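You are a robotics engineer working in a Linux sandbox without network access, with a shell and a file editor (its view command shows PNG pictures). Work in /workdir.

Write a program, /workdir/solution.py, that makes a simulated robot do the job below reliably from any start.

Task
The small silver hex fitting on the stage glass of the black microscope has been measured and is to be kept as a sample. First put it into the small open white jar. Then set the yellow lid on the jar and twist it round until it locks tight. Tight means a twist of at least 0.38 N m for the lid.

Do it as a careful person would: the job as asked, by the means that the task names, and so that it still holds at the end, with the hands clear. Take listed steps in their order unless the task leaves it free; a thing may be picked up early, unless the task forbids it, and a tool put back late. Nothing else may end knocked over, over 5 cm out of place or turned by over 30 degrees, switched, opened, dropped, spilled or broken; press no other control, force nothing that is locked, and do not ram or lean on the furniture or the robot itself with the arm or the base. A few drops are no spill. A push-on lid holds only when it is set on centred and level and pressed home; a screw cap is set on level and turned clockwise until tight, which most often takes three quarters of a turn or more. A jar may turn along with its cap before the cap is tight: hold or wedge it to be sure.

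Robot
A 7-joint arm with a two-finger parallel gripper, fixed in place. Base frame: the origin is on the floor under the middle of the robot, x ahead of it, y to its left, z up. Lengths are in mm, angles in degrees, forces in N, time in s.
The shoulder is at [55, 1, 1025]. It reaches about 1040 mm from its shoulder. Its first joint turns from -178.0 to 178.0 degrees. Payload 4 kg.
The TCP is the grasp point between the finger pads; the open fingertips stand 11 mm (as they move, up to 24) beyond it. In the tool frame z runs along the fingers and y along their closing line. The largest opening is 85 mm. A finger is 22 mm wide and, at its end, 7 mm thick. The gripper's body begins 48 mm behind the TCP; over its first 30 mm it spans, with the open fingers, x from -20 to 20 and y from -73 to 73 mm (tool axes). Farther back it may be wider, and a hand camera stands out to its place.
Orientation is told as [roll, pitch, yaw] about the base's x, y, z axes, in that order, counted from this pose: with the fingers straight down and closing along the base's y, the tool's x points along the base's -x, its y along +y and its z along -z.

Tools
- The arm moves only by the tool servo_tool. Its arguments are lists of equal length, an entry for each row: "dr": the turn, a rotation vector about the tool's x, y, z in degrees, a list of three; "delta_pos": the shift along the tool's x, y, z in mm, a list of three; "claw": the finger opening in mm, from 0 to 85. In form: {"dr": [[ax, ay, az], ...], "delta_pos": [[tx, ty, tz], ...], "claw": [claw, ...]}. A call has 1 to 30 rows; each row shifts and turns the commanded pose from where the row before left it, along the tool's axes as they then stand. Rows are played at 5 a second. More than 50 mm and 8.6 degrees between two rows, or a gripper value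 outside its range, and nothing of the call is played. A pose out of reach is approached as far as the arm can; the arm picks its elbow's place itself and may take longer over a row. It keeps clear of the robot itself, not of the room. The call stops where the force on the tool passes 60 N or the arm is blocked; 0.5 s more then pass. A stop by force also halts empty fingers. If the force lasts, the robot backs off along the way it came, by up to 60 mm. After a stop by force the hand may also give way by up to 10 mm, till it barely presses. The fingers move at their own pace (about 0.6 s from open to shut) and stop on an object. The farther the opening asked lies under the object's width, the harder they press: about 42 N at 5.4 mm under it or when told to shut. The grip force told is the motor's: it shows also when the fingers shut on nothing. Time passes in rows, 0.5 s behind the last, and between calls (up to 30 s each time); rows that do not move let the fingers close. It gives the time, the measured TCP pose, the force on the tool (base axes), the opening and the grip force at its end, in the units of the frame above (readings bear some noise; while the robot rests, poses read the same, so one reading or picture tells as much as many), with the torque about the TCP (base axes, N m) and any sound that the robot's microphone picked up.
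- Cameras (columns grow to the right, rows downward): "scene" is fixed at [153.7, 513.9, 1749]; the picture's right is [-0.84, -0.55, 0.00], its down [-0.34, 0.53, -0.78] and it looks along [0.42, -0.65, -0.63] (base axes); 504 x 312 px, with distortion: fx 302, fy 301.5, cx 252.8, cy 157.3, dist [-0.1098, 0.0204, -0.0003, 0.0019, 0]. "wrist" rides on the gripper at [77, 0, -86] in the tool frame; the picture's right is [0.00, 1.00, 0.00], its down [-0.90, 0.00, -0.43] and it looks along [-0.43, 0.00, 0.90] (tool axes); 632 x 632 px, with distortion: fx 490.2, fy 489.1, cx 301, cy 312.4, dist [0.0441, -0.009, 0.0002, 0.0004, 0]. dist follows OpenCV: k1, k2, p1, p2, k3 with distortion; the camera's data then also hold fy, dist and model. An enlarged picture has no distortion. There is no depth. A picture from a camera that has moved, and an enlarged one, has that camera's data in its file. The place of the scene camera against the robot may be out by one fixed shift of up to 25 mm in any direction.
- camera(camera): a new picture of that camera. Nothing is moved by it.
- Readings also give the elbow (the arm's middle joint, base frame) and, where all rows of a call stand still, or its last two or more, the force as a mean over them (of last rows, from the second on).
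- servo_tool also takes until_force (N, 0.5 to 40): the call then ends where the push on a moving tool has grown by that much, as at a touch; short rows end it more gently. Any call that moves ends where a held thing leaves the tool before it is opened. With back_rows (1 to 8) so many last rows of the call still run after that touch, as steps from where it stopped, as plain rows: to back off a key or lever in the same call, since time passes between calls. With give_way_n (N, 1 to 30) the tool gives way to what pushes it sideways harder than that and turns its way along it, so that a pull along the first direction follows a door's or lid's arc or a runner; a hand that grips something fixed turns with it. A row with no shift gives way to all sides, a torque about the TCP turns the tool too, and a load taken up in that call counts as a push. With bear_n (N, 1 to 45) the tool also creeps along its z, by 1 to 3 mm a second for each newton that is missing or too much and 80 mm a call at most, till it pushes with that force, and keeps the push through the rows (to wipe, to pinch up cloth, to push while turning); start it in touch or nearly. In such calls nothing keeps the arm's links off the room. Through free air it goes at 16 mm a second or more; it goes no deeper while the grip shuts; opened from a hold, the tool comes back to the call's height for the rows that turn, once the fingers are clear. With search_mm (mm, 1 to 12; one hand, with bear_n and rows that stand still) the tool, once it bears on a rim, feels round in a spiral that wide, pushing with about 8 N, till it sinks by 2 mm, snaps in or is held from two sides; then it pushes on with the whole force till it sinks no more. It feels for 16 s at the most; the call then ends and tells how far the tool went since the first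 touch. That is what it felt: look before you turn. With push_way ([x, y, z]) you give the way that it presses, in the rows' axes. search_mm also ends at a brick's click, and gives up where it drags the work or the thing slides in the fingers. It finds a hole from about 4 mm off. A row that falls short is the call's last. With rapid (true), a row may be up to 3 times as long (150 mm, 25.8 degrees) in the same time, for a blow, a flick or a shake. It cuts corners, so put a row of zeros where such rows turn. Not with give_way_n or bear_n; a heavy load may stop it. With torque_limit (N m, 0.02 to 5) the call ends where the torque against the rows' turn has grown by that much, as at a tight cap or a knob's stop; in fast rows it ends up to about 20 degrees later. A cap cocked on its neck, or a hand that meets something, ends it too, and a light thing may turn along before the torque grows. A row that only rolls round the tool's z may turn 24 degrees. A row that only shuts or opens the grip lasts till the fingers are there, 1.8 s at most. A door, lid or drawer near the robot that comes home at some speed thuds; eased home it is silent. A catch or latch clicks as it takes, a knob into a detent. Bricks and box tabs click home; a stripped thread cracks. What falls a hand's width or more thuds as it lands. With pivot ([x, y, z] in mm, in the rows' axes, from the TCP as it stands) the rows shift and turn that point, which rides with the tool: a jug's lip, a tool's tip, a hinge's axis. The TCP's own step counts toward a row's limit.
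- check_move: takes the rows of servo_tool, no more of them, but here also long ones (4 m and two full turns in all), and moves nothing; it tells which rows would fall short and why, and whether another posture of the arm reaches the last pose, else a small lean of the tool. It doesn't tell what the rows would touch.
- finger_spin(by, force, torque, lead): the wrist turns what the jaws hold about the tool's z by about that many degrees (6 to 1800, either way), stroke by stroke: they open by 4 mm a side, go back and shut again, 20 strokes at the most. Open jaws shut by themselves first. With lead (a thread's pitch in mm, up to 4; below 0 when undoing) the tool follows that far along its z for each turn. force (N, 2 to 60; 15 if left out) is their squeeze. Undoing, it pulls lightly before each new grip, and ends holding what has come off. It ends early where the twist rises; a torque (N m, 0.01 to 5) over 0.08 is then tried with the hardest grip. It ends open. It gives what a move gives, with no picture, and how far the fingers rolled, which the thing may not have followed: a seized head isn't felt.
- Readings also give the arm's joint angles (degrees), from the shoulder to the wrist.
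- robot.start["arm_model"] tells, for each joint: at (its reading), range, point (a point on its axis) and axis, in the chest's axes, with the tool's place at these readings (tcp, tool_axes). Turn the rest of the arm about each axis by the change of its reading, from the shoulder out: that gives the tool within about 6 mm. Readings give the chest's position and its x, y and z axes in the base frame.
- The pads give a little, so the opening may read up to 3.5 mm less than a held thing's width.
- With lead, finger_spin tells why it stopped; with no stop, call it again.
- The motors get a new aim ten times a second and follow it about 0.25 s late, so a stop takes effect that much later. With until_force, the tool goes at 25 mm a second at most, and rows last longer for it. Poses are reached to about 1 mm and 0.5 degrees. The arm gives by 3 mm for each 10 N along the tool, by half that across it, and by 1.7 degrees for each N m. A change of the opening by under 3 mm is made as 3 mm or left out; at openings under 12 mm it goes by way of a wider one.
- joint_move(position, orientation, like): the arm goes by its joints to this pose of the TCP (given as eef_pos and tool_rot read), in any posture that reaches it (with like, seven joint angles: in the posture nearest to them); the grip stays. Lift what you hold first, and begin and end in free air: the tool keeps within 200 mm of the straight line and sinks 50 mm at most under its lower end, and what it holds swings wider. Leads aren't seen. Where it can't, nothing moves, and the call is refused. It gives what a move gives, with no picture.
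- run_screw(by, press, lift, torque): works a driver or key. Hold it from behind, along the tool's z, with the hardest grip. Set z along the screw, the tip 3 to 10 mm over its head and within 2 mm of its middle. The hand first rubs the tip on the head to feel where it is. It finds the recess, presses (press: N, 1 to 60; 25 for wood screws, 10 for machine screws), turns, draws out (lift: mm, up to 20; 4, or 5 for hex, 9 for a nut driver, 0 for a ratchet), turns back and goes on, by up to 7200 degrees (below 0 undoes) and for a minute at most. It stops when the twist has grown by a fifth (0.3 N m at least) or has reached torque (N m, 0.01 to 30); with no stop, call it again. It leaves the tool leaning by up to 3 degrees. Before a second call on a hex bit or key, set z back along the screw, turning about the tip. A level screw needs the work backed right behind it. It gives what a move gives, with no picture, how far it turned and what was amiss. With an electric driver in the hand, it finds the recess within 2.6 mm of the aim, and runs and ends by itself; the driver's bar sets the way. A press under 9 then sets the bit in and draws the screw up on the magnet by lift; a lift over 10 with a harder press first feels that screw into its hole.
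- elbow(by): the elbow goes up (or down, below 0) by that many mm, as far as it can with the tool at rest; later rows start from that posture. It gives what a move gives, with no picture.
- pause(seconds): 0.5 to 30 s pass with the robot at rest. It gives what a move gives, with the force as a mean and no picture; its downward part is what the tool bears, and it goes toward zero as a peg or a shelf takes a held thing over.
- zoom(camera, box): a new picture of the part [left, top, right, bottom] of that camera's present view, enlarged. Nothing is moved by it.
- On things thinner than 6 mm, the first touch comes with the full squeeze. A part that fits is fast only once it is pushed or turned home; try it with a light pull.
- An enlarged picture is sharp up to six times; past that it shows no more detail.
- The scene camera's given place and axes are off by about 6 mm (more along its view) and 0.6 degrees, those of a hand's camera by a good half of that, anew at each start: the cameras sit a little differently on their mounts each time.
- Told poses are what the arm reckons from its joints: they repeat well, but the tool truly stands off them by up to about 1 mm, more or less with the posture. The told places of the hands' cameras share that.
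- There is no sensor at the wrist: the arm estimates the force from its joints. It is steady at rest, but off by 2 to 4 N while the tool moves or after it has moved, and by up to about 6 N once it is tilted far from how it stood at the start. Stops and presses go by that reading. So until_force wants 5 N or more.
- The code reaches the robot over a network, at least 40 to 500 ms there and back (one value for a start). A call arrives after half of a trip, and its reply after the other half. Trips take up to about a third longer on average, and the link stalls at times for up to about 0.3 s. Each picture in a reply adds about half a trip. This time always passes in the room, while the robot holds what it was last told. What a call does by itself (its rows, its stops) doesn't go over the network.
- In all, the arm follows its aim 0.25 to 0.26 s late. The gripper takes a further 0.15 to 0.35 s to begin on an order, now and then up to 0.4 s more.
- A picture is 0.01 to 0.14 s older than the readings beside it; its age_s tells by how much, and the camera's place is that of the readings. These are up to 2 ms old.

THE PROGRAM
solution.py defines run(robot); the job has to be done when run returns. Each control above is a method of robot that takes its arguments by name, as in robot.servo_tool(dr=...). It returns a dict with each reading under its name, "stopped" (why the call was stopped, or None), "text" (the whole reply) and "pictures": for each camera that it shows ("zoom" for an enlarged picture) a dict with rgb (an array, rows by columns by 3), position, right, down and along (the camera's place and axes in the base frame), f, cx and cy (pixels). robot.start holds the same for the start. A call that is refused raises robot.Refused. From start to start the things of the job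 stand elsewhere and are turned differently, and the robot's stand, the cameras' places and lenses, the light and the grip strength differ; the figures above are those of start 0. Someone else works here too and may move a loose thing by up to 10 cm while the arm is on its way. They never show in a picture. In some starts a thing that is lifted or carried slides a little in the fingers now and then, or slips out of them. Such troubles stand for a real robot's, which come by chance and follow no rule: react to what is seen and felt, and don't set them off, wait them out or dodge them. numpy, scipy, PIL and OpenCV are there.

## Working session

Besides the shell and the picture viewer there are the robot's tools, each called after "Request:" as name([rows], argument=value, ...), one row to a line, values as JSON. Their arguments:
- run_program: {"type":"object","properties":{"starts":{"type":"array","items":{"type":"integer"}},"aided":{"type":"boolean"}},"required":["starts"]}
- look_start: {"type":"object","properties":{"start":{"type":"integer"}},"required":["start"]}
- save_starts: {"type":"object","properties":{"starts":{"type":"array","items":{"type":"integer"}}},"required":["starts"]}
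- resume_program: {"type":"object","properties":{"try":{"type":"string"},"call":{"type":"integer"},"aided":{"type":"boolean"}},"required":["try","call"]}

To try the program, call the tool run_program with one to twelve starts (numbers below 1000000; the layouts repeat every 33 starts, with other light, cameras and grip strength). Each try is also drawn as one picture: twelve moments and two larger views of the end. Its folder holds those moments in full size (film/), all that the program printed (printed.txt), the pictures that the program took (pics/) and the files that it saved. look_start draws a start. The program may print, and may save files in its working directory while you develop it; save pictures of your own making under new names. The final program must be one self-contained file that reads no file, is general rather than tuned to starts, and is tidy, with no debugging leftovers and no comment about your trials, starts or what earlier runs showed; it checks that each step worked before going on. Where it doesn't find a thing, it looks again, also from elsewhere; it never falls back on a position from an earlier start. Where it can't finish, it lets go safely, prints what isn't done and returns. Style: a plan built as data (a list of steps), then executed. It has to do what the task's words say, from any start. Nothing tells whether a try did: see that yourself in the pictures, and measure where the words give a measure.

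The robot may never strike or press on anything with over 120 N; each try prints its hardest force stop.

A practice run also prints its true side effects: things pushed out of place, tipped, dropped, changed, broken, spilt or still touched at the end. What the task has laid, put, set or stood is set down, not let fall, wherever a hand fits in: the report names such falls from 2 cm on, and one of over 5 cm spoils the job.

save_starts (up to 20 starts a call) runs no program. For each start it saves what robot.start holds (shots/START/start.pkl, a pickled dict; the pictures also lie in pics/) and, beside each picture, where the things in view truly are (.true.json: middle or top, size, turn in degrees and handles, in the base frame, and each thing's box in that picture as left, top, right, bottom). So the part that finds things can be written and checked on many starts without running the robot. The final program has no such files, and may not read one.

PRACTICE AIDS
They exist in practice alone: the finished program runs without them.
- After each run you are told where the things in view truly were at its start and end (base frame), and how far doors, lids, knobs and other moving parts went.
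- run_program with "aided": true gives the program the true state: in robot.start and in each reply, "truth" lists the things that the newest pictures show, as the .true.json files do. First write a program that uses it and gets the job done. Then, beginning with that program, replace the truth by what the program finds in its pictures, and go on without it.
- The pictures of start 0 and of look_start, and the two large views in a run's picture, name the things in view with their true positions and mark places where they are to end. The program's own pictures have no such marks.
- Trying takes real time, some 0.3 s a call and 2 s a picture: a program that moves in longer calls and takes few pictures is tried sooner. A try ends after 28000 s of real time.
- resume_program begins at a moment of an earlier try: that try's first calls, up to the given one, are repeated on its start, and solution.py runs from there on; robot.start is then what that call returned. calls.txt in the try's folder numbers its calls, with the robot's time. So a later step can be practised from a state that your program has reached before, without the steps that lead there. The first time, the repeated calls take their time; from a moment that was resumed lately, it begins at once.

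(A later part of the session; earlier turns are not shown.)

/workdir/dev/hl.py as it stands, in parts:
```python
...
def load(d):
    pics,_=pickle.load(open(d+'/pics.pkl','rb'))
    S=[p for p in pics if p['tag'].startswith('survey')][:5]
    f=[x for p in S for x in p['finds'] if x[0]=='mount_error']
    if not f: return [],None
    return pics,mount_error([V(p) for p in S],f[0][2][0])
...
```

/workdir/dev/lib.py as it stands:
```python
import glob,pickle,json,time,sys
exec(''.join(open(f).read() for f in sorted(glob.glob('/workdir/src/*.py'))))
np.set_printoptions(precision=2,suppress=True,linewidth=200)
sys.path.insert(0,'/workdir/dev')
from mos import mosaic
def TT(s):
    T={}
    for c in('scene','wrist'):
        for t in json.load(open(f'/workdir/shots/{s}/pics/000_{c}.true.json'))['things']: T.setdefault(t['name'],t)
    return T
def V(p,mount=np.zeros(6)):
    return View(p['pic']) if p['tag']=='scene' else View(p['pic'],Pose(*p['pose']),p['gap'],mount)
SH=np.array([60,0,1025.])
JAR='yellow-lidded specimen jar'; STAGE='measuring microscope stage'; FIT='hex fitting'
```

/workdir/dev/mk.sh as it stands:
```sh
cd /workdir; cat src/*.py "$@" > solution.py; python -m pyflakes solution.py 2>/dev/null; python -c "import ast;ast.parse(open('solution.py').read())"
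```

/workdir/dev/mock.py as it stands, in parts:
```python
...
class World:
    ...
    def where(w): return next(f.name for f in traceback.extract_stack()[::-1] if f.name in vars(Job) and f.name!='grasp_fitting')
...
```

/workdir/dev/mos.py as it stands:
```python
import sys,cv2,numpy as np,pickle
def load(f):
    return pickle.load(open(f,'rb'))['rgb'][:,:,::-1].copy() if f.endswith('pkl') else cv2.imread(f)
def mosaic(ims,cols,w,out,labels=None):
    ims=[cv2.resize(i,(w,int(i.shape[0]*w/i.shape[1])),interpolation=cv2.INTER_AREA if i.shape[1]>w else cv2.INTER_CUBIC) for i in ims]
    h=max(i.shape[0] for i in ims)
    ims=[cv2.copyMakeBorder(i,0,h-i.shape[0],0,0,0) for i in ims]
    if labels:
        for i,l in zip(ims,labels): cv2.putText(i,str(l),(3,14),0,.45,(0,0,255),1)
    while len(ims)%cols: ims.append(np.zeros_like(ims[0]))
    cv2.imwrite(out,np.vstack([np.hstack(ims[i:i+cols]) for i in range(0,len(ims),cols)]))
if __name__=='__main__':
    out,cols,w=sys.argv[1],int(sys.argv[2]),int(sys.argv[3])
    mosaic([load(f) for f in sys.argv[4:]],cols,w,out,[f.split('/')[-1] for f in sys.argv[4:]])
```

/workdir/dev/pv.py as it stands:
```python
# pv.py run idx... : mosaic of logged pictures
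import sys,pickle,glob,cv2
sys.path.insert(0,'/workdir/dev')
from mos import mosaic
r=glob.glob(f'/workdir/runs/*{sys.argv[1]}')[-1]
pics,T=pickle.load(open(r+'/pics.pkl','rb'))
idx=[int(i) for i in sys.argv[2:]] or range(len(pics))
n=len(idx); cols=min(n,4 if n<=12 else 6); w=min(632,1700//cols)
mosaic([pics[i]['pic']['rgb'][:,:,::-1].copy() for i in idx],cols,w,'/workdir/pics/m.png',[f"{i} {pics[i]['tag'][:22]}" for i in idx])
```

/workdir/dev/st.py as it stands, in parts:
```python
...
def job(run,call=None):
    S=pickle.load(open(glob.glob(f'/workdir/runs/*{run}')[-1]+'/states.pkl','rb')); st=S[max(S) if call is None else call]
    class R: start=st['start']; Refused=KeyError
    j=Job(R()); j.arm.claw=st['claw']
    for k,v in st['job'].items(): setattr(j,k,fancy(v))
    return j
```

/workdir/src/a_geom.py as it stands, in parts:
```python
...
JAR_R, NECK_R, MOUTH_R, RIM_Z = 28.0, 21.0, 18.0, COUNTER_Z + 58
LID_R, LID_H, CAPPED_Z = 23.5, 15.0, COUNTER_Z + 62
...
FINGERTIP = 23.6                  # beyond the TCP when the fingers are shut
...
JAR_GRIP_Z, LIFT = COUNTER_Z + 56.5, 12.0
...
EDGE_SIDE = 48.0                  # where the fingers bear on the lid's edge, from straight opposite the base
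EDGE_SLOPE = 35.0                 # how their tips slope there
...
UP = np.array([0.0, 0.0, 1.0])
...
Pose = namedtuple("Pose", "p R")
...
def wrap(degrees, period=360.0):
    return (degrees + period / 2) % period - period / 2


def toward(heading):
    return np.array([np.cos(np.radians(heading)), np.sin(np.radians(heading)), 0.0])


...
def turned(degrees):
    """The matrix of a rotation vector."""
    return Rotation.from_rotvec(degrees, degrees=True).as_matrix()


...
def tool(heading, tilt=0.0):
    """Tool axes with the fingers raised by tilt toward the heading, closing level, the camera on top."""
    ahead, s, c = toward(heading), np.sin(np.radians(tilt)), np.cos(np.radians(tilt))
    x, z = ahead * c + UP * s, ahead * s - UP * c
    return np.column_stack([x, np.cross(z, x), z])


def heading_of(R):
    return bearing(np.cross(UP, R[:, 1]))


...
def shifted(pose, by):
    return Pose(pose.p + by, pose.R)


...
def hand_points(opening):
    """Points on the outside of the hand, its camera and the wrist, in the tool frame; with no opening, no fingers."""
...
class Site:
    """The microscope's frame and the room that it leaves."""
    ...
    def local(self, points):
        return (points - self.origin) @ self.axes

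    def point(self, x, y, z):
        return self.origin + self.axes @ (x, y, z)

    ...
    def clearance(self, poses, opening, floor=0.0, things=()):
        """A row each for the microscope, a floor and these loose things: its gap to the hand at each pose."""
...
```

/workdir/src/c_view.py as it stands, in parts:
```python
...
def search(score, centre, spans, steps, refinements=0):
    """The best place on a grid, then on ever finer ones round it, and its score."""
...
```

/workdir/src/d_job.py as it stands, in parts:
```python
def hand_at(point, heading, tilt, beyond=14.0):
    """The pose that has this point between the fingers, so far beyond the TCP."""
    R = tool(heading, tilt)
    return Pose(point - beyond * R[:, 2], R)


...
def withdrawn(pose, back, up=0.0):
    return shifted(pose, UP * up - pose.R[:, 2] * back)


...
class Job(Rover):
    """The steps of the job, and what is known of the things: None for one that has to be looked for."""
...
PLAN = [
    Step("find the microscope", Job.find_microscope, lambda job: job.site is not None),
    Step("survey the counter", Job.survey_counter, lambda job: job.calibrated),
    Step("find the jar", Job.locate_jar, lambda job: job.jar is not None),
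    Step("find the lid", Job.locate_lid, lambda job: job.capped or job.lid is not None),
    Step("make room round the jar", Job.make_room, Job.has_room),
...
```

View /workdir/pics/m.png

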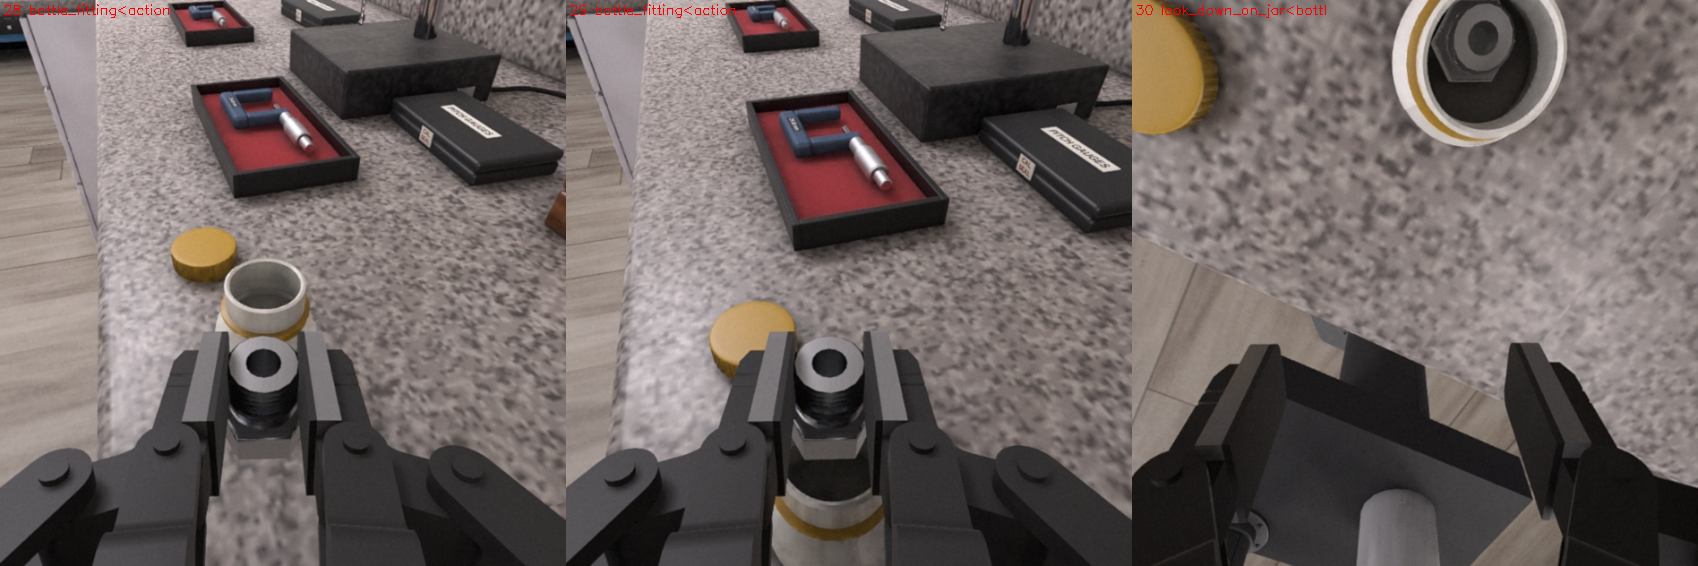

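```bash
cd /workdir && cat > dev/moves.py <<'E'
import glob,re,sys,numpy as np
for d in sorted(glob.glob('/workdir/runs/0[6-9]*_start*')):
    try: L=open(d+'/log.txt').read().split('\n')
    except Exception: continue
    last=None; held=False; n=0
    for l in L:
        if ' g 4' in l and re.search(r' g 4[01567]\.\d [1-9]\d',l) and ('carry_jar' in l or 'run_lid' in l or 'set_lid' in l): held=True
        if 'twist' in l: held=True
        m=re.search(r'jar\[(-?\d+), (-?\d+), (\d+)\]y(-?\d+)',l)
        if m and ' PIC ' in l:
            p=np.array(m.groups(),float); tag=l.split()[3]; c=l.split()[0]
            if last is not None and not held and np.hypot(*(p-last[0])[:2])>8:
                print(d.split('/')[-1],last[2],last[1][:36],'->',c,tag[:36],(p-last[0])[:2],round(np.hypot(*(p-last[0])[:2])),'yaw',(p[3]-last[0][3]+180)%360-180)
            last=(p,tag,c); held=False
E
python dev/moves.py | cut -c1-170
```

```text
062_start4 111 take_jar<wedge_jar<action -> 120 wedge_jar<action [  51. -126.] 136 yaw 5.0
064_start4 111 take_jar<wedge_jar<action -> 120 set_jar_down<wedge_jar<action [ -15. -292.] 292 yaw 10.0
065_start0 50 bottle_fitting<action -> 60 look_down_on_jar<bottle_fitting<acti [-18. -14.] 23 yaw 16.0
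065_start0 102 take_jar<wedge_jar<action -> 111 set_jar_down<wedge_jar<action [  59. -286.] 292 yaw 0.0
065_start3 22 survey_counter<action -> 26 look_down_on_jar<bottle_fitting<acti [91.  8.] 91 yaw -1.0
065_start4 30 take_jar<move_jar<make_room<action -> 41 look_down_on_jar<bottle_fitting<acti [-62.  -1.] 62 yaw -5.0
065_start4 68 bottle_fitting<action -> 81 look_down_on_jar<bottle_fitting<acti [-84.  70.] 109 yaw -87.0
065_start5 30 take_jar<move_jar<make_room<action -> 38 set_jar_down<move_jar<make_room<acti [-147.   48.] 155 yaw 0.0
065_start5 38 set_jar_down<move_jar<make_room<acti -> 44 look_down_on_jar<bottle_fitting<acti [-41. -91.] 100 yaw 21.0
065_start5 55 take_jar<move_jar<make_room<action -> 64 set_jar_down<move_jar<make_room<acti [-36.  67.] 76 yaw 0.0
066_start1 53 take_jar<move_jar<make_room<action -> 56 take_jar<move_jar<make_room<action [ 49. -76.] 90 yaw 1.0
066_start1 68 take_jar<move_jar<make_room<action -> 81 take_jar<move_jar<make_room<action [-29.  32.] 43 yaw 26.0
066_start1 84 take_jar<move_jar<make_room<action -> 92 set_jar_down<move_jar<make_room<acti [-91. 101.] 136 yaw 0.0
066_start1 121 bottle_fitting<action -> 130 look_down_on_jar<bottle_fitting<acti [-10.   1.] 10 yaw -5.0
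066_start1 169 take_jar<wedge_jar<action -> 178 set_jar_down<wedge_jar<action [ 209. -177.] 274 yaw 0.0
066_start1 215 take_jar<move_jar<put_jar_back<actio -> 223 set_jar_down<move_jar<put_jar_back<a [-152.  104.] 184 yaw -25.0
066_start12 55 take_jar<move_jar<make_room<action -> 58 take_jar<move_jar<make_room<action [84. 21.] 87 yaw 1.0
066_start12 65 take_jar<move_jar<make_room<action -> 73 set_jar_down<move_jar<make_room<acti [-97.  61.] 115 yaw 19.0
066_start2 33 take_jar<move_jar<make_room<action -> 41 set_jar_down<move_jar<make_room<acti [37. 99.] 106 yaw 0.0
066_start7 88 take_jar<wedge_jar<action -> 97 set_jar_down<wedge_jar<action [  17. -287.] 288 yaw -15.0
066_start7 126 take_jar<move_jar<put_jar_back<actio -> 134 set_jar_down<move_jar<put_jar_back<a [-16. 294.] 294 yaw -21.0
067_start4 26 carry_jar<move_jar<make_room<action -> 29 carry_jar<move_jar<make_room<action [23. 69.] 73 yaw -4.0
067_start4 278 bottle_fitting<drop<action -> 286 look_down_on_jar<bottle_fitting<drop [9. 1.] 9 yaw 4.0
068_start0 59 bottle_fitting<action -> 67 look_down_on_jar<bottle_fitting<acti [  1. -15.] 15 yaw -4.0
068_start2 32 carry_jar<move_jar<make_room<action -> 42 seek<locate_jar<action [94. -8.] 94 yaw 1.0
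068_start2 84 bottle_fitting<action -> 92 look_down_on_jar<bottle_fitting<acti [13. 13.] 18 yaw 15.0
068_start3 46 bottle_fitting<action -> 54 look_down_on_jar<bottle_fitting<acti [-4.  7.] 8 yaw 0.0
068_start4 72 bottle_fitting<action -> 80 look_down_on_jar<bottle_fitting<acti [-16.  27.] 31 yaw 4.0
068_start5 27 carry_jar<move_jar<make_room<action -> 30 carry_jar<move_jar<make_room<action [-5. 76.] 76 yaw -9.0
070_start8 34 rolled<action -> 38 tests<action [19. 75.] 77 yaw 4.0
071_start12 57 carry_jar<move_jar<make_room<action -> 66 seek<locate_jar<action [-13.  67.] 68 yaw 0.0
071_start12 87 bottle_fitting<action -> 95 look_down_on_jar<bottle_fitting<acti [ 2. 22.] 22 yaw 0.0
071_start12 128 set_lid_on<action -> 132 seek<locate_jar<action [-17.  44.] 47 yaw -83.0
071_start12 132 seek<locate_jar<action -> 135 seek<locate_jar<action [85. 79.] 116 yaw 15.0
071_start12 135 seek<locate_jar<action -> 138 seek<locate_jar<action [-27. 194.] 196 yaw 13.0
071_start12 138 seek<locate_jar<action -> 141 seek<locate_jar<action [ -45. -334.] 337 yaw -35.0
071_start12 141 seek<locate_jar<action -> 144 seek<locate_jar<action [235. 148.] 278 yaw 16.0
071_start12 144 seek<locate_jar<action -> 147 seek<locate_jar<action [-199.  335.] 390 yaw 62.0
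071_start12 147 seek<locate_jar<action -> 150 seek<locate_jar<action [ -54. -484.] 487 yaw -8.0
071_start12 150 seek<locate_jar<action -> 153 seek<locate_jar<action [ 75. 104.] 128 yaw -17.0
071_start12 153 seek<locate_jar<action -> 156 seek<locate_jar<action [  8. 215.] 215 yaw 12.0
071_start12 156 seek<locate_jar<action -> 159 seek<locate_jar<action [ -62. -317.] 323 yaw -65.0
071_start12 159 seek<locate_jar<action -> 162 seek<locate_jar<action [239. 136.] 275 yaw 31.0
071_start12 162 seek<locate_jar<action -> 165 seek<locate_jar<action [-205.  347.] 403 yaw 47.0
071_start12 165 seek<locate_jar<action -> 168 seek<locate_jar<action [ -92. -378.] 389 yaw -123.0
071_start12 168 seek<locate_jar<action -> 171 seek<locate_jar<action [75. 68.] 101 yaw 15.0
071_start12 171 seek<locate_jar<action -> 174 seek<locate_jar<action [ -5. 172.] 172 yaw 42.0
071_start12 174 seek<locate_jar<action -> 177 seek<locate_jar<action [  -8. -289.] 289 yaw -65.0
071_start12 177 seek<locate_jar<action -> 180 seek<locate_jar<action [206. 112.] 234 yaw 46.0
071_start12 180 seek<locate_jar<action -> 183 seek<locate_jar<action [-226.  343.] 411 yaw 45.0
071_start12 183 seek<locate_jar<action -> 187 seek<locate_jar<action [ -41. -405.] 407 yaw -83.0
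071_start12 187 seek<locate_jar<action -> 190 seek<locate_jar<action [74. 67.] 100 yaw 15.0
071_start12 190 seek<locate_jar<action -> 193 seek<locate_jar<action [ -4. 173.] 173 yaw 42.0
071_start12 193 seek<locate_jar<action -> 196 seek<locate_jar<action [ -10. -290.] 290 yaw -65.0
071_start12 196 seek<locate_jar<action -> 199 seek<locate_jar<action [208. 112.] 236 yaw 46.0
071_start12 199 seek<locate_jar<action -> 202 seek<locate_jar<action [-227.  344.] 412 yaw 45.0
071_start12 202 seek<locate_jar<action -> 205 seek<locate_jar<action [ -55. -466.] 469 yaw -28.0
071_start12 205 seek<locate_jar<action -> 208 seek<locate_jar<action [85. 81.] 117 yaw 0.0
071_start12 208 seek<locate_jar<action -> 211 seek<locate_jar<action [  3. 208.] 208 yaw 12.0
071_start12 211 seek<locate_jar<action -> 214 seek<locate_jar<action [ -35. -338.] 340 yaw -20.0
071_start12 214 seek<locate_jar<action -> 217 seek<locate_jar<action [230. 159.] 280 yaw 1.0
071_start12 217 seek<locate_jar<action -> 220 seek<locate_jar<action [-179.  327.] 373 yaw 75.0
071_start12 220 seek<locate_jar<action -> 223 seek<locate_jar<action [ -61. -500.] 504 yaw -6.0
071_start12 223 seek<locate_jar<action -> 226 seek<locate_jar<action [ 94. 115.] 149 yaw -3.0
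071_start12 226 seek<locate_jar<action -> 229 seek<locate_jar<action [ -3. 221.] 221 yaw -4.0
071_start12 229 seek<locate_jar<action -> 232 seek<locate_jar<action [ -65. -320.] 327 yaw -65.0
071_start12 232 seek<locate_jar<action -> 235 seek<locate_jar<action [242. 136.] 278 yaw 31.0
071_start12 235 seek<locate_jar<action -> 238 seek<locate_jar<action [-207.  349.] 406 yaw 46.0
071_start2 62 bottle_fitting<action -> 70 look_down_on_jar<bottle_fitting<acti [-12.  21.] 24 yaw -5.0
071_start7 62 bottle_fitting<action -> 70 look_down_on_jar<bottle_fitting<acti [12. 18.] 22 yaw -5.0
071_start9 41 bottle_fitting<action -> 49 look_down_on_jar<bottle_fitting<acti [-7.  6.] 9 yaw 0.0
074_start12 114 bottle_fitting<action -> 122 look_down_on_jar<bottle_fitting<acti [-10.  11.] 15 yaw -8.0
074_start13 74 bottle_fitting<action -> 82 look_down_on_jar<bottle_fitting<acti [  2. -39.] 39 yaw 10.0
074_start2 77 bottle_fitting<action -> 85 look_down_on_jar<bottle_fitting<acti [1. 8.] 8 yaw 2.0
074_start8 26 carry_jar<move_jar<make_room<action -> 29 carry_jar<move_jar<make_room<action [ 26. -64.] 69 yaw 1.0
075_start14 29 carry_jar<move_jar<make_room<action -> 32 carry_jar<move_jar<make_room<action [-63.  50.] 80 yaw 6.0
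075_start14 81 bottle_fitting<action -> 89 look_down_on_jar<bottle_fitting<acti [-8.  4.] 9 yaw -1.0
075_start16 27 carry_jar<move_jar<make_room<action -> 30 carry_jar<move_jar<make_room<action [ 1. 99.] 99 yaw 2.0
075_start16 73 bottle_fitting<action -> 81 look_down_on_jar<bottle_fitting<acti [  4. -34.] 34 yaw -5.0
075_start21 36 carry_jar<move_jar<make_room<action -> 45 seek<locate_jar<action [ 63. -49.] 80 yaw 12.0
077_start20 28 carry_jar<move_jar<make_room<action -> 31 carry_jar<move_jar<make_room<action [68. 61.] 91 yaw -1.0
077_start20 76 bottle_fitting<action -> 84 look_down_on_jar<bottle_fitting<acti [ -6. -17.] 18 yaw -6.0
077_start23 52 carry_jar<move_jar<make_room<action -> 55 carry_jar<move_jar<make_room<action [ 4. 79.] 79 yaw 1.0
077_start23 97 bottle_fitting<action -> 105 look_down_on_jar<bottle_fitting<acti [  2. -27.] 27 yaw 13.0
077_start24 41 bottle_fitting<action -> 49 look_down_on_jar<bottle_fitting<acti [ -3. -12.] 12 yaw -1.0
077_start25 39 carry_jar<move_jar<make_room<action -> 42 carry_jar<move_jar<make_room<action [ 73. -32.] 80 yaw 0.0
077_start25 89 bottle_fitting<action -> 97 look_down_on_jar<bottle_fitting<acti [0. 9.] 9 yaw 3.0
077_start26 72 grasp_fitting<take_fitting<action -> 84 seek<locate_jar<action [49. 85.] 98 yaw -10.0
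077_start26 98 grasp_fitting<shift_fitting<action -> 109 seek<locate_jar<action [ 7. 46.] 47 yaw 22.0
077_start26 163 bottle_fitting<action -> 171 look_down_on_jar<bottle_fitting<acti [ 0. -9.] 9 yaw 1.0
078_start27 43 bottle_fitting<action -> 51 look_down_on_jar<bottle_fitting<acti [18.  9.] 20 yaw -15.0
078_start29 60 bottle_fitting<action -> 68 look_down_on_jar<bottle_fitting<acti [ 11. -16.] 19 yaw -1.0
078_start31 42 seek<locate_jar<action -> 46 look_down_on_jar<locate_fitting<acti [-50.  25.] 56 yaw -6.0
078_start31 80 grasp_fitting<shift_fitting<action -> 90 bottle_fitting<action [51. 34.] 61 yaw -162.0
079_start28 42 bottle_fitting<action -> 50 look_down_on_jar<bottle_fitting<acti [-15.  -7.] 17 yaw -4.0
079_start31 41 bottle_fitting<action -> 49 look_down_on_jar<bottle_fitting<acti [14. -9.] 17 yaw 0.0
079_start33 69 bottle_fitting<action -> 78 look_down_on_jar<bottle_fitting<acti [ 11. -15.] 19 yaw -1.0
079_start36 59 bottle_fitting<action -> 67 look_down_on_jar<bottle_fitting<acti [19. -7.] 20 yaw -9.0
085_start35 46 carry_jar<move_jar<make_room<action -> 49 carry_jar<move_jar<make_room<action [ 87. -36.] 94 yaw 0.0
085_start38 27 carry_jar<move_jar<make_room<action -> 30 carry_jar<move_jar<make_room<action [ 51. -23.] 56 yaw 0.0
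085_start55 93 bottle_fitting<action -> 101 look_down_on_jar<bottle_fitting<acti [-3. 11.] 11 yaw -10.0
085_start62 60 bottle_fitting<action -> 68 look_down_on_jar<bottle_fitting<acti [22. -6.] 23 yaw -2.0
086_start35 62 bottle_fitting<action -> 71 look_down_on_jar<bottle_fitting<acti [-5. -9.] 10 yaw -3.0
086_start62 30 carry_jar<move_jar<make_room<action -> 41 seek<locate_jar<action [-93.  34.] 99 yaw -12.0
086_start62 60 bottle_fitting<action -> 69 look_down_on_jar<bottle_fitting<acti [ 22. -16.] 27 yaw -3.0
087_start64 157 bottle_fitting<action -> 165 look_down_on_jar<bottle_fitting<acti [42. -8.] 43 yaw -3.0
087_start65 35 carry_jar<move_jar<make_room<action -> 44 seek<locate_jar<action [ -4. -66.] 66 yaw -4.0
087_start65 81 bottle_fitting<action -> 89 look_down_on_jar<bottle_fitting<acti [ 16. -16.] 23 yaw -7.0
087_start66 75 bottle_fitting<action -> 84 look_down_on_jar<bottle_fitting<acti [-6. -9.] 11 yaw -1.0
087_start67 98 bottle_fitting<action -> 106 look_down_on_jar<bottle_fitting<acti [-14.  16.] 21 yaw 6.0
```

```bash
cd /workdir && cat > dev/skid.py <<'E'
import glob,re,sys,numpy as np
for d in sorted(glob.glob('/workdir/runs/07[4-9]*_start*')+glob.glob('/workdir/runs/0[89]*_start*')):
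    try: L=open(d+'/log.txt').read().split('\n')
    except Exception: continue
    for i,l in enumerate(L):
        if 'jar_shows True' not in l: continue
        g=lambda n,l:(lambda m: m and np.array(m.groups(),float))(re.search(n+r'\[(-?\d+), (-?\d+), (\d+)\]y(-?\d+)t(\d+)',l))
        P=lambda l:np.array(re.search(r'\[([^]]*)\]',l)[1].split(),float)
        f,j=g('fit',L[i-1]),g('jar',L[i-1])
        if 'grip<' not in L[i+2] or f is None: continue
        nxt=next(x for x in L[i+1:] if ' PIC ' in x); j2,f2=g('jar',nxt),g('fit',nxt)
        h=float(re.search(r' h(-?[\d.]+) t([\d.]+)',L[i+1])[1]); a=np.array([np.cos(np.radians(h)),np.sin(np.radians(h))]); b=np.array([-a[1],a[0]])
        s=(j2-j)[:2]; e=(f-j)[:2]
        print(d.split('/')[-1][:11].ljust(11),re.search(r' t[\d.]+ r',L[i+1])[0][:-2],'bottom-rim %.0f'%(f[2]+P(L[i+1])[2]-P(L[i-2])[2]-15-972),'tilt',f[4],'off %.0f %.0f'%(e@a,e@b),'skid %.0f (%.0f %.0f)'%(np.hypot(*s),s@a,s@b),'end tilt',f2[4] if f2 is not None else None,'flat %.0f'%((f[3]-h+30)%60-30))
E
python dev/skid.py
```

```text
074_start12  t65.2 bottom-rim -14 tilt 0.0 off -1 1 skid 15 (7 13) end tilt 0.0 flat 8
074_start13  t60.1 bottom-rim -12 tilt 0.0 off 1 -1 skid 39 (38 -10) end tilt 99.0 flat -19
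074_start15  t60.2 bottom-rim -20 tilt 1.0 off -1 0 skid 5 (5 1) end tilt 0.0 flat 15
074_start2   t60.3 bottom-rim -12 tilt 0.0 off 1 -2 skid 8 (-7 -3) end tilt 0.0 flat 2
074_start8   t65.5 bottom-rim -15 tilt 0.0 off 0 0 skid 6 (5 -4) end tilt 0.0 flat 12
075_start14  t59.9 bottom-rim -12 tilt 1.0 off 1 1 skid 9 (-6 -7) end tilt 0.0 flat -18
075_start16  t65.1 bottom-rim -12 tilt 0.0 off 1 -0 skid 34 (33 -9) end tilt 99.0 flat 18
075_start17  t69.9 bottom-rim -9 tilt 0.0 off 0 -1 skid 5 (-3 -4) end tilt 0.0 flat -14
075_start18  t60.3 bottom-rim -14 tilt 0.0 off 1 0 skid 3 (1 -3) end tilt 0.0 flat -10
075_start21  t69.8 bottom-rim -10 tilt 0.0 off -0 1 skid 4 (1 -4) end tilt 0.0 flat -25
077_start19  t73.4 bottom-rim -2 tilt 0.0 off 0 -1 skid 6 (-6 -0) end tilt 0.0 flat -1
077_start20  t62.1 bottom-rim -14 tilt 0.0 off 1 -1 skid 18 (8 -16) end tilt 0.0 flat -9
077_start22  t61.9 bottom-rim -13 tilt 0.0 off 2 1 skid 4 (-4 -2) end tilt 0.0 flat -22
077_start23  t62.1 bottom-rim -13 tilt 0.0 off 1 1 skid 27 (25 -9) end tilt 0.0 flat -11
077_start24  t61.5 bottom-rim -14 tilt 0.0 off -0 -1 skid 12 (10 -7) end tilt 0.0 flat -25
077_start25  t70.1 bottom-rim -9 tilt 0.0 off 0 -1 skid 9 (-8 -3) end tilt 0.0 flat 8
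077_start26  t68.7 bottom-rim -12 tilt 0.0 off 0 1 skid 9 (-8 -4) end tilt 0.0 flat 30
078_start27  t62.1 bottom-rim -14 tilt 0.0 off 0 -1 skid 20 (13 15) end tilt 0.0 flat 17
078_start29  t69.8 bottom-rim -9 tilt 0.0 off -1 -1 skid 19 (18 -8) end tilt 0.0 flat -13
078_start30  t62.4 bottom-rim -18 tilt 0.0 off 0 0 skid 7 (6 3) end tilt 99.0 flat -16
078_start32  t61.8 bottom-rim -12 tilt 0.0 off -0 -2 skid 6 (-5 -2) end tilt 0.0 flat -15
079_start28  t62.1 bottom-rim -15 tilt 1.0 off 0 0 skid 17 (-1 -17) end tilt 0.0 flat 13
079_start31  t61.4 bottom-rim -14 tilt 1.0 off -0 1 skid 17 (-5 -16) end tilt 0.0 flat -5
079_start33  t61.9 bottom-rim -14 tilt 3.0 off -2 -0 skid 19 (18 4) end tilt 0.0 flat -14
079_start34  t61.9 bottom-rim -12 tilt 0.0 off -1 0 skid 2 (1 2) end tilt 0.0 flat 28
079_start36  t66.4 bottom-rim -12 tilt 0.0 off 0 0 skid 20 (17 11) end tilt 0.0 flat -21
079_start37  t61.7 bottom-rim -13 tilt 0.0 off -0 -1 skid 4 (0 -4) end tilt 0.0 flat -1
085_start35  t62.1 bottom-rim -12 tilt 0.0 off 0 0 skid 4 (-4 -1) end tilt 0.0 flat -8
085_start37  t62.1 bottom-rim -13 tilt 0.0 off 1 1 skid 4 (4 -2) end tilt 0.0 flat -2
085_start38  t62.1 bottom-rim -12 tilt 0.0 off 1 -0 skid 6 (-1 6) end tilt 0.0 flat 27
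085_start40  t73.0 bottom-rim -3 tilt 0.0 off 1 -0 skid 3 (0 3) end tilt 0.0 flat 3
085_start55  t62.0 bottom-rim -14 tilt 0.0 off 1 -1 skid 11 (10 -5) end tilt 99.0 flat 18
085_start62  t72.6 bottom-rim -4 tilt 0.0 off 0 0 skid 23 (21 8) end tilt 0.0 flat -17
086_start35  t62.5 bottom-rim -13 tilt 1.0 off 1 -1 skid 10 (10 1) end tilt 0.0 flat -10
086_start55  t62.2 bottom-rim -12 tilt 1.0 off 1 0 skid 4 (-3 -1) end tilt 0.0 flat 17
086_start62  t73.4 bottom-rim -6 tilt 2.0 off 0 0 skid 27 (27 -4) end tilt 0.0 flat -16
087_start62  t61.9 bottom-rim -13 tilt 0.0 off -0 -1 skid 7 (0 7) end tilt 0.0 flat -25
087_start63  t69.8 bottom-rim -10 tilt 0.0 off 1 1 skid 4 (-3 3) end tilt 0.0 flat -30
087_start64  t73.5 bottom-rim -2 tilt 1.0 off 1 1 skid 43 (4 -43) end tilt 0.0 flat -28
087_start65  t61.9 bottom-rim -18 tilt 2.0 off 1 -0 skid 23 (22 6) end tilt 53.0 flat -14
087_start66  t61.9 bottom-rim -13 tilt 0.0 off 1 -0 skid 11 (5 -9) end tilt 99.0 flat -4
087_start67  t62.1 bottom-rim -18 tilt 8.0 off 0 0 skid 21 (20 7) end tilt 0.0 flat 15
```

```bash
cd /workdir && for r in 077_start26 078_start31 065_start5 071_start12 075_start21 066_start1; do echo $r; grep -E "^start|PIC" runs/$r/log.txt | grep -o "jar\[[^]]*\]" | uniq | tr '\n' ' ' | sed 's/jar//g; s/, 943//g' | cut -c1-400; echo; ls runs/$r | tr '\n' ' '; tail -3 runs/$r/printed.txt | cut -c1-200; tail -1 runs/$r/calls.txt | cut -c1-200; done; awk '/^70 /,/^86 /' runs/077_start26/log.txt | sed -E 's/ +/ /g' | cut -c1-170
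```

```text
077_start26
[506, -100] [551, 37] [600, 122] [607, 168] [607, 159] [609, 159] [524, -251] [524, -256] [524, -261] [506, -77] 

calls.txt film film.png log.txt pics pics.pkl printed.txt solution.py states.pkl 282 609.0 s servo_tool
078_start31
[469, 227] [419, 252] [447, 207] [498, 241, 941] 

calls.txt film film.png log.txt pics pics.pkl printed.txt solution.py states.pkl 108 202.7 s servo_tool
065_start5
[769, 34] [622, 82] [581, -9] [545, 58] 

calls.txt film film.png log.txt pics pics.pkl printed.txt solution.py states.pkl 170 317.7 s servo_tool
071_start12
[504, 276] [491, 343] [493, 365] [500, 318, 981] [483, 362, 1030] [568, 441, 1029] [541, 635, 1020] [496, 301, 1018] [731, 449, 1019] [532, 784, 996] [478, 300, 1007] [553, 404, 1019] [561, 619, 1019] [499, 302, 1019] [738, 438, 1020] [533, 785, 995] [441, 407, 1009] [516, 475, 1009] [511, 647, 1008] [503, 358, 1009] [709, 470, 1007] [483, 813, 995] [442, 408, 1007] [516, 475, 1009] [512, 648, 100

calls.txt film film.png log.txt pics pics.pkl printed.txt solution.py states.pkl 239 411.1 s servo_tool
075_start21
[400, 348] [463, 299] [381, 363] [385, 364] [388, 363] [509, 90] [523, 75] [509, 89] [514, 86] [516, 83] [449, 316] 

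calls.txt film film.png log.txt pics pics.pkl printed.txt solution.py states.pkl 243 471.8 s servo_tool
066_start1
[350, 303] [399, 227] [370, 259] [279, 360] [269, 361] [271, 367] [480, 190] [488, 183] [336, 287] [334, 292] [334, 294] 

calls.txt film film.png log.txt pics pics.pkl printed.txt solution.py states.pkl 285 522.0 s servo_tool
70 t158 joint swing<swing_to<go [681.3 3.6 990.9] h155.9 t25.0 r0.1 F [-0.7 0.7 0.2] Tz 0.07 g 38.3 0.1 q [ 6 30 0 81 17 48 140] 
71 t159 servo rest<grasp_fitting<take_fitting [681.2 3.6 990.8] h155.9 t25.0 r0.1 F [-0.7 0.6 0.3] Tz 0.08 g 38.3 0.0 q [ 6 30 0 81 17 48 140] 
72 PIC 15 grasp_fitting<take_fitting<action | fit[720, -14, 926]y-132t99 jar[551, 37, 943]y-65t0 lid[471, 120, 921]y-90t0
 find_fitting (array([720.9, -13.7, 926.2]), 'axis', array([-50. , 26.6])) [0.62, 99.0] 0.5s
73 t162 servo move<grasp_fitting<take_fitting [692.6 1.3 968.1] h152.2 t25.2 r-0.3 F [0.2 1.8 0.3] Tz 0.1 g 38.3 0.0 q [ 8 34 2 80 18 47 135] 
74 t164 servo move<settle<grasp_fitting [703.8 -4.6 941.9] h151.7 t24.8 r0.1 F [-0.7 -0.9 1. ] Tz 0.49 g 38.3 0.1 q [ 7 36 2 80 18 44 135] 
75 t165 servo grip<take<grasp_fitting [703.8 -4.5 942. ] h151.7 t24.8 r0.1 F [-0.7 -0.8 1. ] Tz 0.48 g 20.3 27.8 q [ 7 36 2 80 18 44 135] 
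76 t166 servo move<grasp_fitting<take_fitting [703.8 -4.6 945.9] h152.2 t24.8 r0.1 F [-1. -0.7 -0.8] Tz 0.21 g 20.3 27.8 q [ 6 36 1 80 18 44 136] 
77 t168 servo move<grasp_fitting<take_fitting [685.2 5. 991.8] h152.2 t24.8 r0.1 F [-0.9 -0.9 0.6] Tz 0.23 g 20.3 28.0 q [ 8 32 2 79 17 50 137] 
STEP put the fitting into the jar call 77
78 t175 servo move<go<bottle_fitting [ 498.1 -57.4 1127.8] h62.7 t74.5 r0.0 F [-2.9 2.6 -1.4] Tz -0.36 g 0.0 19.9 q [-47 27 0 100 -66 96 131] heard: thud stopped in row 2
put the fitting into the jar: the arm did not get there (stopped in row 27: the held thing left the tool; the commanded pose is now the measured one)
79 t177 servo recover [ 498.1 -57.4 1127.8] h62.7 t74.5 r0.0 F [-1.9 2.2 -1.5] Tz -0.2 g 0.0 20.3 q [-47 27 0 100 -66 96 131] 
STEP find the jar call 79
80 t178 servo grip<seek<locate_jar [ 498.1 -57.4 1127.8] h62.7 t74.5 r0.0 F [-1.9 2.4 -1.6] Tz -0.21 g 85.3 0.1 q [-47 27 0 100 -66 96 131] 
81 t183 joint swing<swing_to<go [ 519.4 38.2 1070. ] h64.6 t10.1 r0.0 F [-0.8 0.7 0.4] Tz 0.04 g 85.3 0.1 q [ 0 17 2 82 -10 77 69] 
82 t192 joint swing<swing_to<go [ 547.8 41.2 1075.4] h-75.3 t15.1 r0.2 F [ 0. -0.2 1. ] Tz 0.24 g 85.3 0.0 q [ 15 24 2 72 14 84 -90] 
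83 t193 servo rest<seek<locate_jar [ 547.8 41.2 1075.3] h-75.3 t15.1 r0.2 F [ 0. -0.2 1. ] Tz 0.24 g 85.3 0.1 q [ 15 24 2 72 14 84 -90] 
84 PIC 16 seek<locate_jar<action | fit[604, 72, 926]y-19t99 jar[600, 122, 943]y-75t0 lid[471, 120, 921]y-90t0
 find_jar [598.3 122.2 972. ] [0.8] 0.5s
STEP find the fitting call 84
85 t196 servo grip<look_down_on_jar<locate_fitting [ 548. 40.8 1075.6] h-75.8 t15.1 r0.2 F [ 0. -0.1 0.7] Tz 0.21 g 62.3 0.1 q [ 14 24 0 72 15 84 -92] 
86 t201 joint swing<swing_to<go [ 554.7 111.8 1030.1] h12.9 t0.1 r-0.0 F [-1. -1.1 0.3] Tz 0.16 g 62.3 0.0 q [11 28 -2 72 1 80 0] 
```

```bash
cd /workdir && cat dev/res.py; grep -n "^STEP" runs/086_start62/log.txt | tail -2; grep -n "^STEP" runs/087_start65/log.txt | tail -2
```

```text
# res.py run call : build solution.py that resumes at the plan step that began after that call
import sys,pickle,glob,base64,subprocess
r=glob.glob(f'/workdir/runs/*{sys.argv[1]}')[-1]; S=pickle.load(open(r+'/states.pkl','rb'))
if len(sys.argv)<3: print({k:v['step'] for k,v in S.items()}); sys.exit()
st=S[int(sys.argv[2])]; st['n']=int(sys.argv[2])
open('/workdir/dev/state.py','w').write(f"\nSTATE = {base64.b64encode(pickle.dumps(st))!r}\n")
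subprocess.run(['sh','/workdir/dev/mk.sh','dev/harness.py','dev/state.py']+sys.argv[3:])
277:STEP twist the lid tight call 202
307:STEP put the jar back call 222
303:STEP twist the lid tight call 214
331:STEP put the jar back call 232
```

```bash
cd /workdir && cat > dev/x.py <<'E'

_back = Job.put_jar_back
def back(job):
    job.home = np.array([578., 225, RIM_Z]); _back(job)
PLAN[-1] = PLAN[-1]._replace(action=back)
E
python dev/res.py 086_start62 222 dev/x.py
```

```text
(no output)
```

Request:
resume_program(try="086_start62", call=222, aided=true)

```text
start 62: the program ran to its end; ended at 503 s after 16 calls; force stops 1, the hardest at 60 N; side effects: none; picture: runs/088_start62/film.png
truly, at the start (base frame, mm): hex fitting middle [768.0, 40.0, 1155.0], turned 116.0 degrees; yellow-lidded specimen jar middle [578.0, 225.0, 943.0], turned 66.0 degrees; measuring microscope lamp dial middle [552.0, 0.0, 978.0], turned to 180.0 degrees (shut 0.0, open 180.0); measuring microscope front feed screw middle [662.0, -134.0, 1062.0], turned to 0.0 degrees (shut -3600.0, open 3600.0); measuring microscope stage middle [736.0, 28.0, 1114.0], slid to 0.0 (shut -20.0, open 20.0); measuring microscope cross slide middle [735.0, 27.0, 1062.0], slid to 0.0 (shut -20.0, open 20.0); lid middle [332.0, 163.0, 921.0], turned -45.0 degrees; measuring microscope head middle [767.0, 60.0, 1423.0], slid to 10.0 (shut 0.0, open 40.0)
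truly, at the end (base frame, mm): yellow-lidded specimen jar middle [571.0, 231.0, 943.0], turned 152.0 degrees; lid middle [571.0, 232.0, 968.0], turned 152.0 degrees; instrument case middle [636.0, 353.0, 944.0], turned -45.0 degrees; instrument case middle [460.0, 460.0, 927.0], turned -48.0 degrees; measuring microscope cross slide middle [735.0, 27.0, 1062.0], slid to 0.0 (shut -20.0, open 20.0); measuring microscope stage middle [736.0, 28.0, 1114.0], slid to 0.0 (shut -20.0, open 20.0); micrometer case middle [262.0, 375.0, 926.0], turned -45.0 degrees; measuring microscope front feed screw middle [662.0, -134.0, 1062.0], turned to 0.0 degrees (shut -3600.0, open 3600.0); measuring microscope head middle [767.0, 60.0, 1423.0], slid to 10.0 (shut 0.0, open 40.0)
truly, parts that move: measuring microscope lamp dial turns from 0 (shut) to 180 (open) degrees: 180 at the start, 178.7 to 180 on the way, 178.9 at the end; measuring microscope front feed screw turns from -3600 (shut) to 3600 (open) degrees: 0 at the start, 0 to 0 on the way, 0 at the end; measuring microscope stage slides from -20 (shut) to 20 (open) mm: 0 at the start, 0 to 0 on the way, 0 at the end; measuring microscope cross slide slides from -20 (shut) to 20 (open) mm: 0 at the start, 0 to 0 on the way, 0 at the end; measuring microscope head slides from 0 (shut) to 40 (open) mm: 10 at the start, 10 to 10 on the way, 10 at the end; fourth counter unit shallow drawer slides from 0 (shut) to 394 (open) mm: 0 at the start, 0 to 0 on the way, 0 at the end; third counter unit medium drawer slides from 0 (shut) to 394 (open) mm: 0 at the start, 0 to 0 on the way, 0 at the end
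```

```bash
cd /workdir && cat > dev/dial.py <<'E'
exec(open('/workdir/dev/lib.py').read())
import re
def dist(site,P):
    p=site.local(P); r=np.hypot(p[...,1]-111,p[...,2]-978)-15; a=np.abs(p[...,0]+152.5)-15.5
    return np.where((r<0)&(a<0),np.maximum(r,a),np.hypot(np.maximum(r,0),np.maximum(a,0)))
for r in sys.argv[1:]:
  for d in sorted(glob.glob(f'/workdir/runs/{r}*')):
    P,T=pickle.load(open(d+'/pics.pkl','rb')); yaw=round(P[-1]['site'][1]/45)*45; site=Site(T[STAGE]['centre'],yaw); out=[]
    for l in open(d+'/log.txt'):
        m=re.match(r'(\d+) t\d+ \w+ (\S+) \[([^]]*)\] h(\S+) t(\S+) r(\S+) F \[([^]]*)\].* g (\S+)',l)
        if not m: continue
        p=np.array(m[3].split(),float); h,t,ro=map(float,m.group(4,5,6))
        if np.linalg.norm(site.local(p)-(-150,111,978))>150: continue
        f=lambda x:(lambda R:[wrap(heading_of(R)-h),np.degrees(R[2,1])-ro])(tool(x[0],t)@turned(UP*x[1]))
        x=least_squares(f,[h,0]).x; R=tool(x[0],t)@turned(UP*x[1]); H=hand_points(max(1,round(float(m[8])))); D=dist(site,p+H@R.T)
        out.append((round(D.min(),1),m[1],m[2][:28],site.local(p).round().tolist(),round(wrap(x[0]-yaw)),round(x[1]),H[D.argmin()].round().tolist()))
    print(d.split('/')[-1],'dial',site.local(np.array(T['measuring microscope lamp dial']['centre'],float)).round(),T['measuring microscope lamp dial'].get('size'))
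    for o in sorted(out)[:3]: print('    ',*o)
E
python dev/dial.py 087 086_start62
```

```text
087_start62 dial [-150.  110.  978.] None
     1.5 160 unload<tighten_lid<action [-180.0, 90.0, 994.0] -48 40 [-11.0, -10.0, 14.0]
     2.5 138 feel<lower_jar<set_jar_down [-173.0, 53.0, 982.0] -18 0 [-5.0, -50.0, -16.0]
     3.0 139 grip<release<set_jar_down [-173.0, 53.0, 982.0] -18 0 [-5.0, -57.0, -19.0]
087_start63 dial [-149.  111.  978.] None
     2.6 115 feel<lower_jar<set_jar_down [-172.0, 52.0, 982.0] -18 0 [-5.0, -50.0, -16.0]
     3.1 116 grip<release<set_jar_down [-172.0, 52.0, 982.0] -18 0 [-5.0, -57.0, -19.0]
     4.3 114 feel<wedge_jar<action [-173.0, 52.0, 984.0] -19 -1 [-5.0, -50.0, -16.0]
087_start64 dial [-149.  111.  978.] None
     2.0 240 grip<release<set_jar_down [-171.0, 53.0, 984.0] -18 1 [-11.0, -40.0, -3.0]
     2.9 258 twist<tighten_lid<action [-174.0, 87.0, 993.0] -48 40 [-11.0, -10.0, 4.0]
     3.3 259 unload<tighten_lid<action [-175.0, 87.0, 994.0] -47 40 [-11.0, -10.0, 4.0]
087_start65 dial [-149.  111.  978.] None
     1.1 228 unload<tighten_lid<action [-183.0, 90.0, 994.0] -48 40 [-11.0, -10.0, 14.0]
     3.1 153 feel<lower_jar<set_jar_down [-173.0, 52.0, 982.0] -18 0 [-5.0, -49.0, -16.0]
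     3.5 154 grip<release<set_jar_down [-173.0, 53.0, 982.0] -18 0 [-5.0, -57.0, -19.0]
087_start66 dial [-149.  111.  978.] None
     3.1 129 feel<lower_jar<set_jar_down [-174.0, 53.0, 983.0] -18 0 [-5.0, -50.0, -16.0]
     3.5 149 unload<tighten_lid<action [-182.0, 88.0, 994.0] -47 41 [-11.0, -10.0, 14.0]
     3.6 130 grip<release<set_jar_down [-174.0, 53.0, 983.0] -18 0 [-5.0, -57.0, -19.0]
087_start67 dial [-149.  111.  978.] None
     1.8 161 grip<release<set_jar_down [-172.0, 54.0, 983.0] -18 0 [-11.0, -40.0, -3.0]
     2.7 160 feel<lower_jar<set_jar_down [-172.0, 54.0, 983.0] -18 0 [-5.0, -50.0, -16.0]
     4.2 179 twist<tighten_lid<action [-181.0, 86.0, 992.0] -49 40 [-11.0, -10.0, 4.0]
086_start62 dial [-150.  110.  978.] None
     -4.2 161 unload<tighten_lid<action [-177.0, 95.0, 993.0] -48 40 [-11.0, -10.0, 14.0]
     -4.2 162 unload<tighten_lid<action [-179.0, 96.0, 993.0] -47 40 [-11.0, -10.0, 14.0]
     -3.8 142 grip<release<set_jar_down [-173.0, 59.0, 982.0] 12 0 [11.0, -40.0, 17.0]
```

```bash
cd /workdir && cat > dev/wy.py <<'E'
exec(open('/workdir/dev/lib.py').read())
S=Site((900,0),0.)
for y in range(20,62,5):
    out=[]
    for tilt in (30,50,70):
        best=max((round(S.clearance([withdrawn(p,60,50),withdrawn(p,60),withdrawn(p,30),p,shifted(p,UP*LIFT)],62).min(),1),h) for h in range(-90,91,6) for p in [hand_at(S.point(-168,y,JAR_GRIP_Z),h,tilt)])
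        out.append(best)
    R=tool(-EDGE_SIDE,EDGE_SLOPE)@turned(UP*40); m=Pose(S.point(-168,y,CAPPED_Z)-toward(-EDGE_SIDE)*LID_R-R[:,2]*FINGERTIP,R)
    print(y,[(float(a),b) for a,b in out],'edge',[float(S.clearance([shifted(m,toward(90-EDGE_SIDE)*s)],0).min().round(1)) for s in (-2.5,10,18)],[float(S.clearance([shifted(m,toward(90-EDGE_SIDE)*s)],1).min().round(1)) for s in (-2.5,10,18)],S.clearance([withdrawn(m,60)],60).min().round(1))
E
python dev/wy.py; python dev/pv.py 087_start67 $(grep -E "PIC.*(set_jar_down<wedge|tighten)" runs/087_start67/log.txt | awk '{print $3}' | head -3)
```

```text
20 [(0.0, 90), (4.7, -18), (14.4, -6)] edge [42.2, 47.6, 49.2] [33.8, 24.7, 18.8] 45.3
25 [(1.6, -24), (6.6, -18), (14.8, -6)] edge [46.7, 52.5, 49.2] [29.6, 22.0, 16.7] 45.3
30 [(4.1, -18), (6.4, -18), (14.9, -6)] edge [51.3, 55.1, 49.2] [25.6, 18.4, 13.5] 45.3
35 [(5.9, -12), (9.9, -12), (16.3, -6)] edge [56.0, 55.1, 49.2] [22.1, 15.5, 10.7] 45.2
40 [(8.3, -6), (10.4, -6), (15.9, -6)] edge [60.7, 55.1, 49.2] [19.3, 13.9, 7.1] 45.2
45 [(11.0, 0), (11.0, 0), (11.0, 0)] edge [64.4, 55.1, 49.2] [17.4, 9.9, 2.2] 45.2
50 [(6.3, -6), (6.0, 0), (6.0, 0)] edge [64.4, 55.1, 49.2] [16.9, 6.9, 0.5] 45.2
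55 [(1.8, 18), (2.6, 18), (5.3, 18)] edge [64.4, 55.1, 49.7] [15.6, 3.1, 0.0] 45.2
60 [(1.8, 18), (3.4, 18), (5.5, 18)] edge [64.4, 55.5, 50.6] [12.3, 1.0, 0.0] 45.2
```

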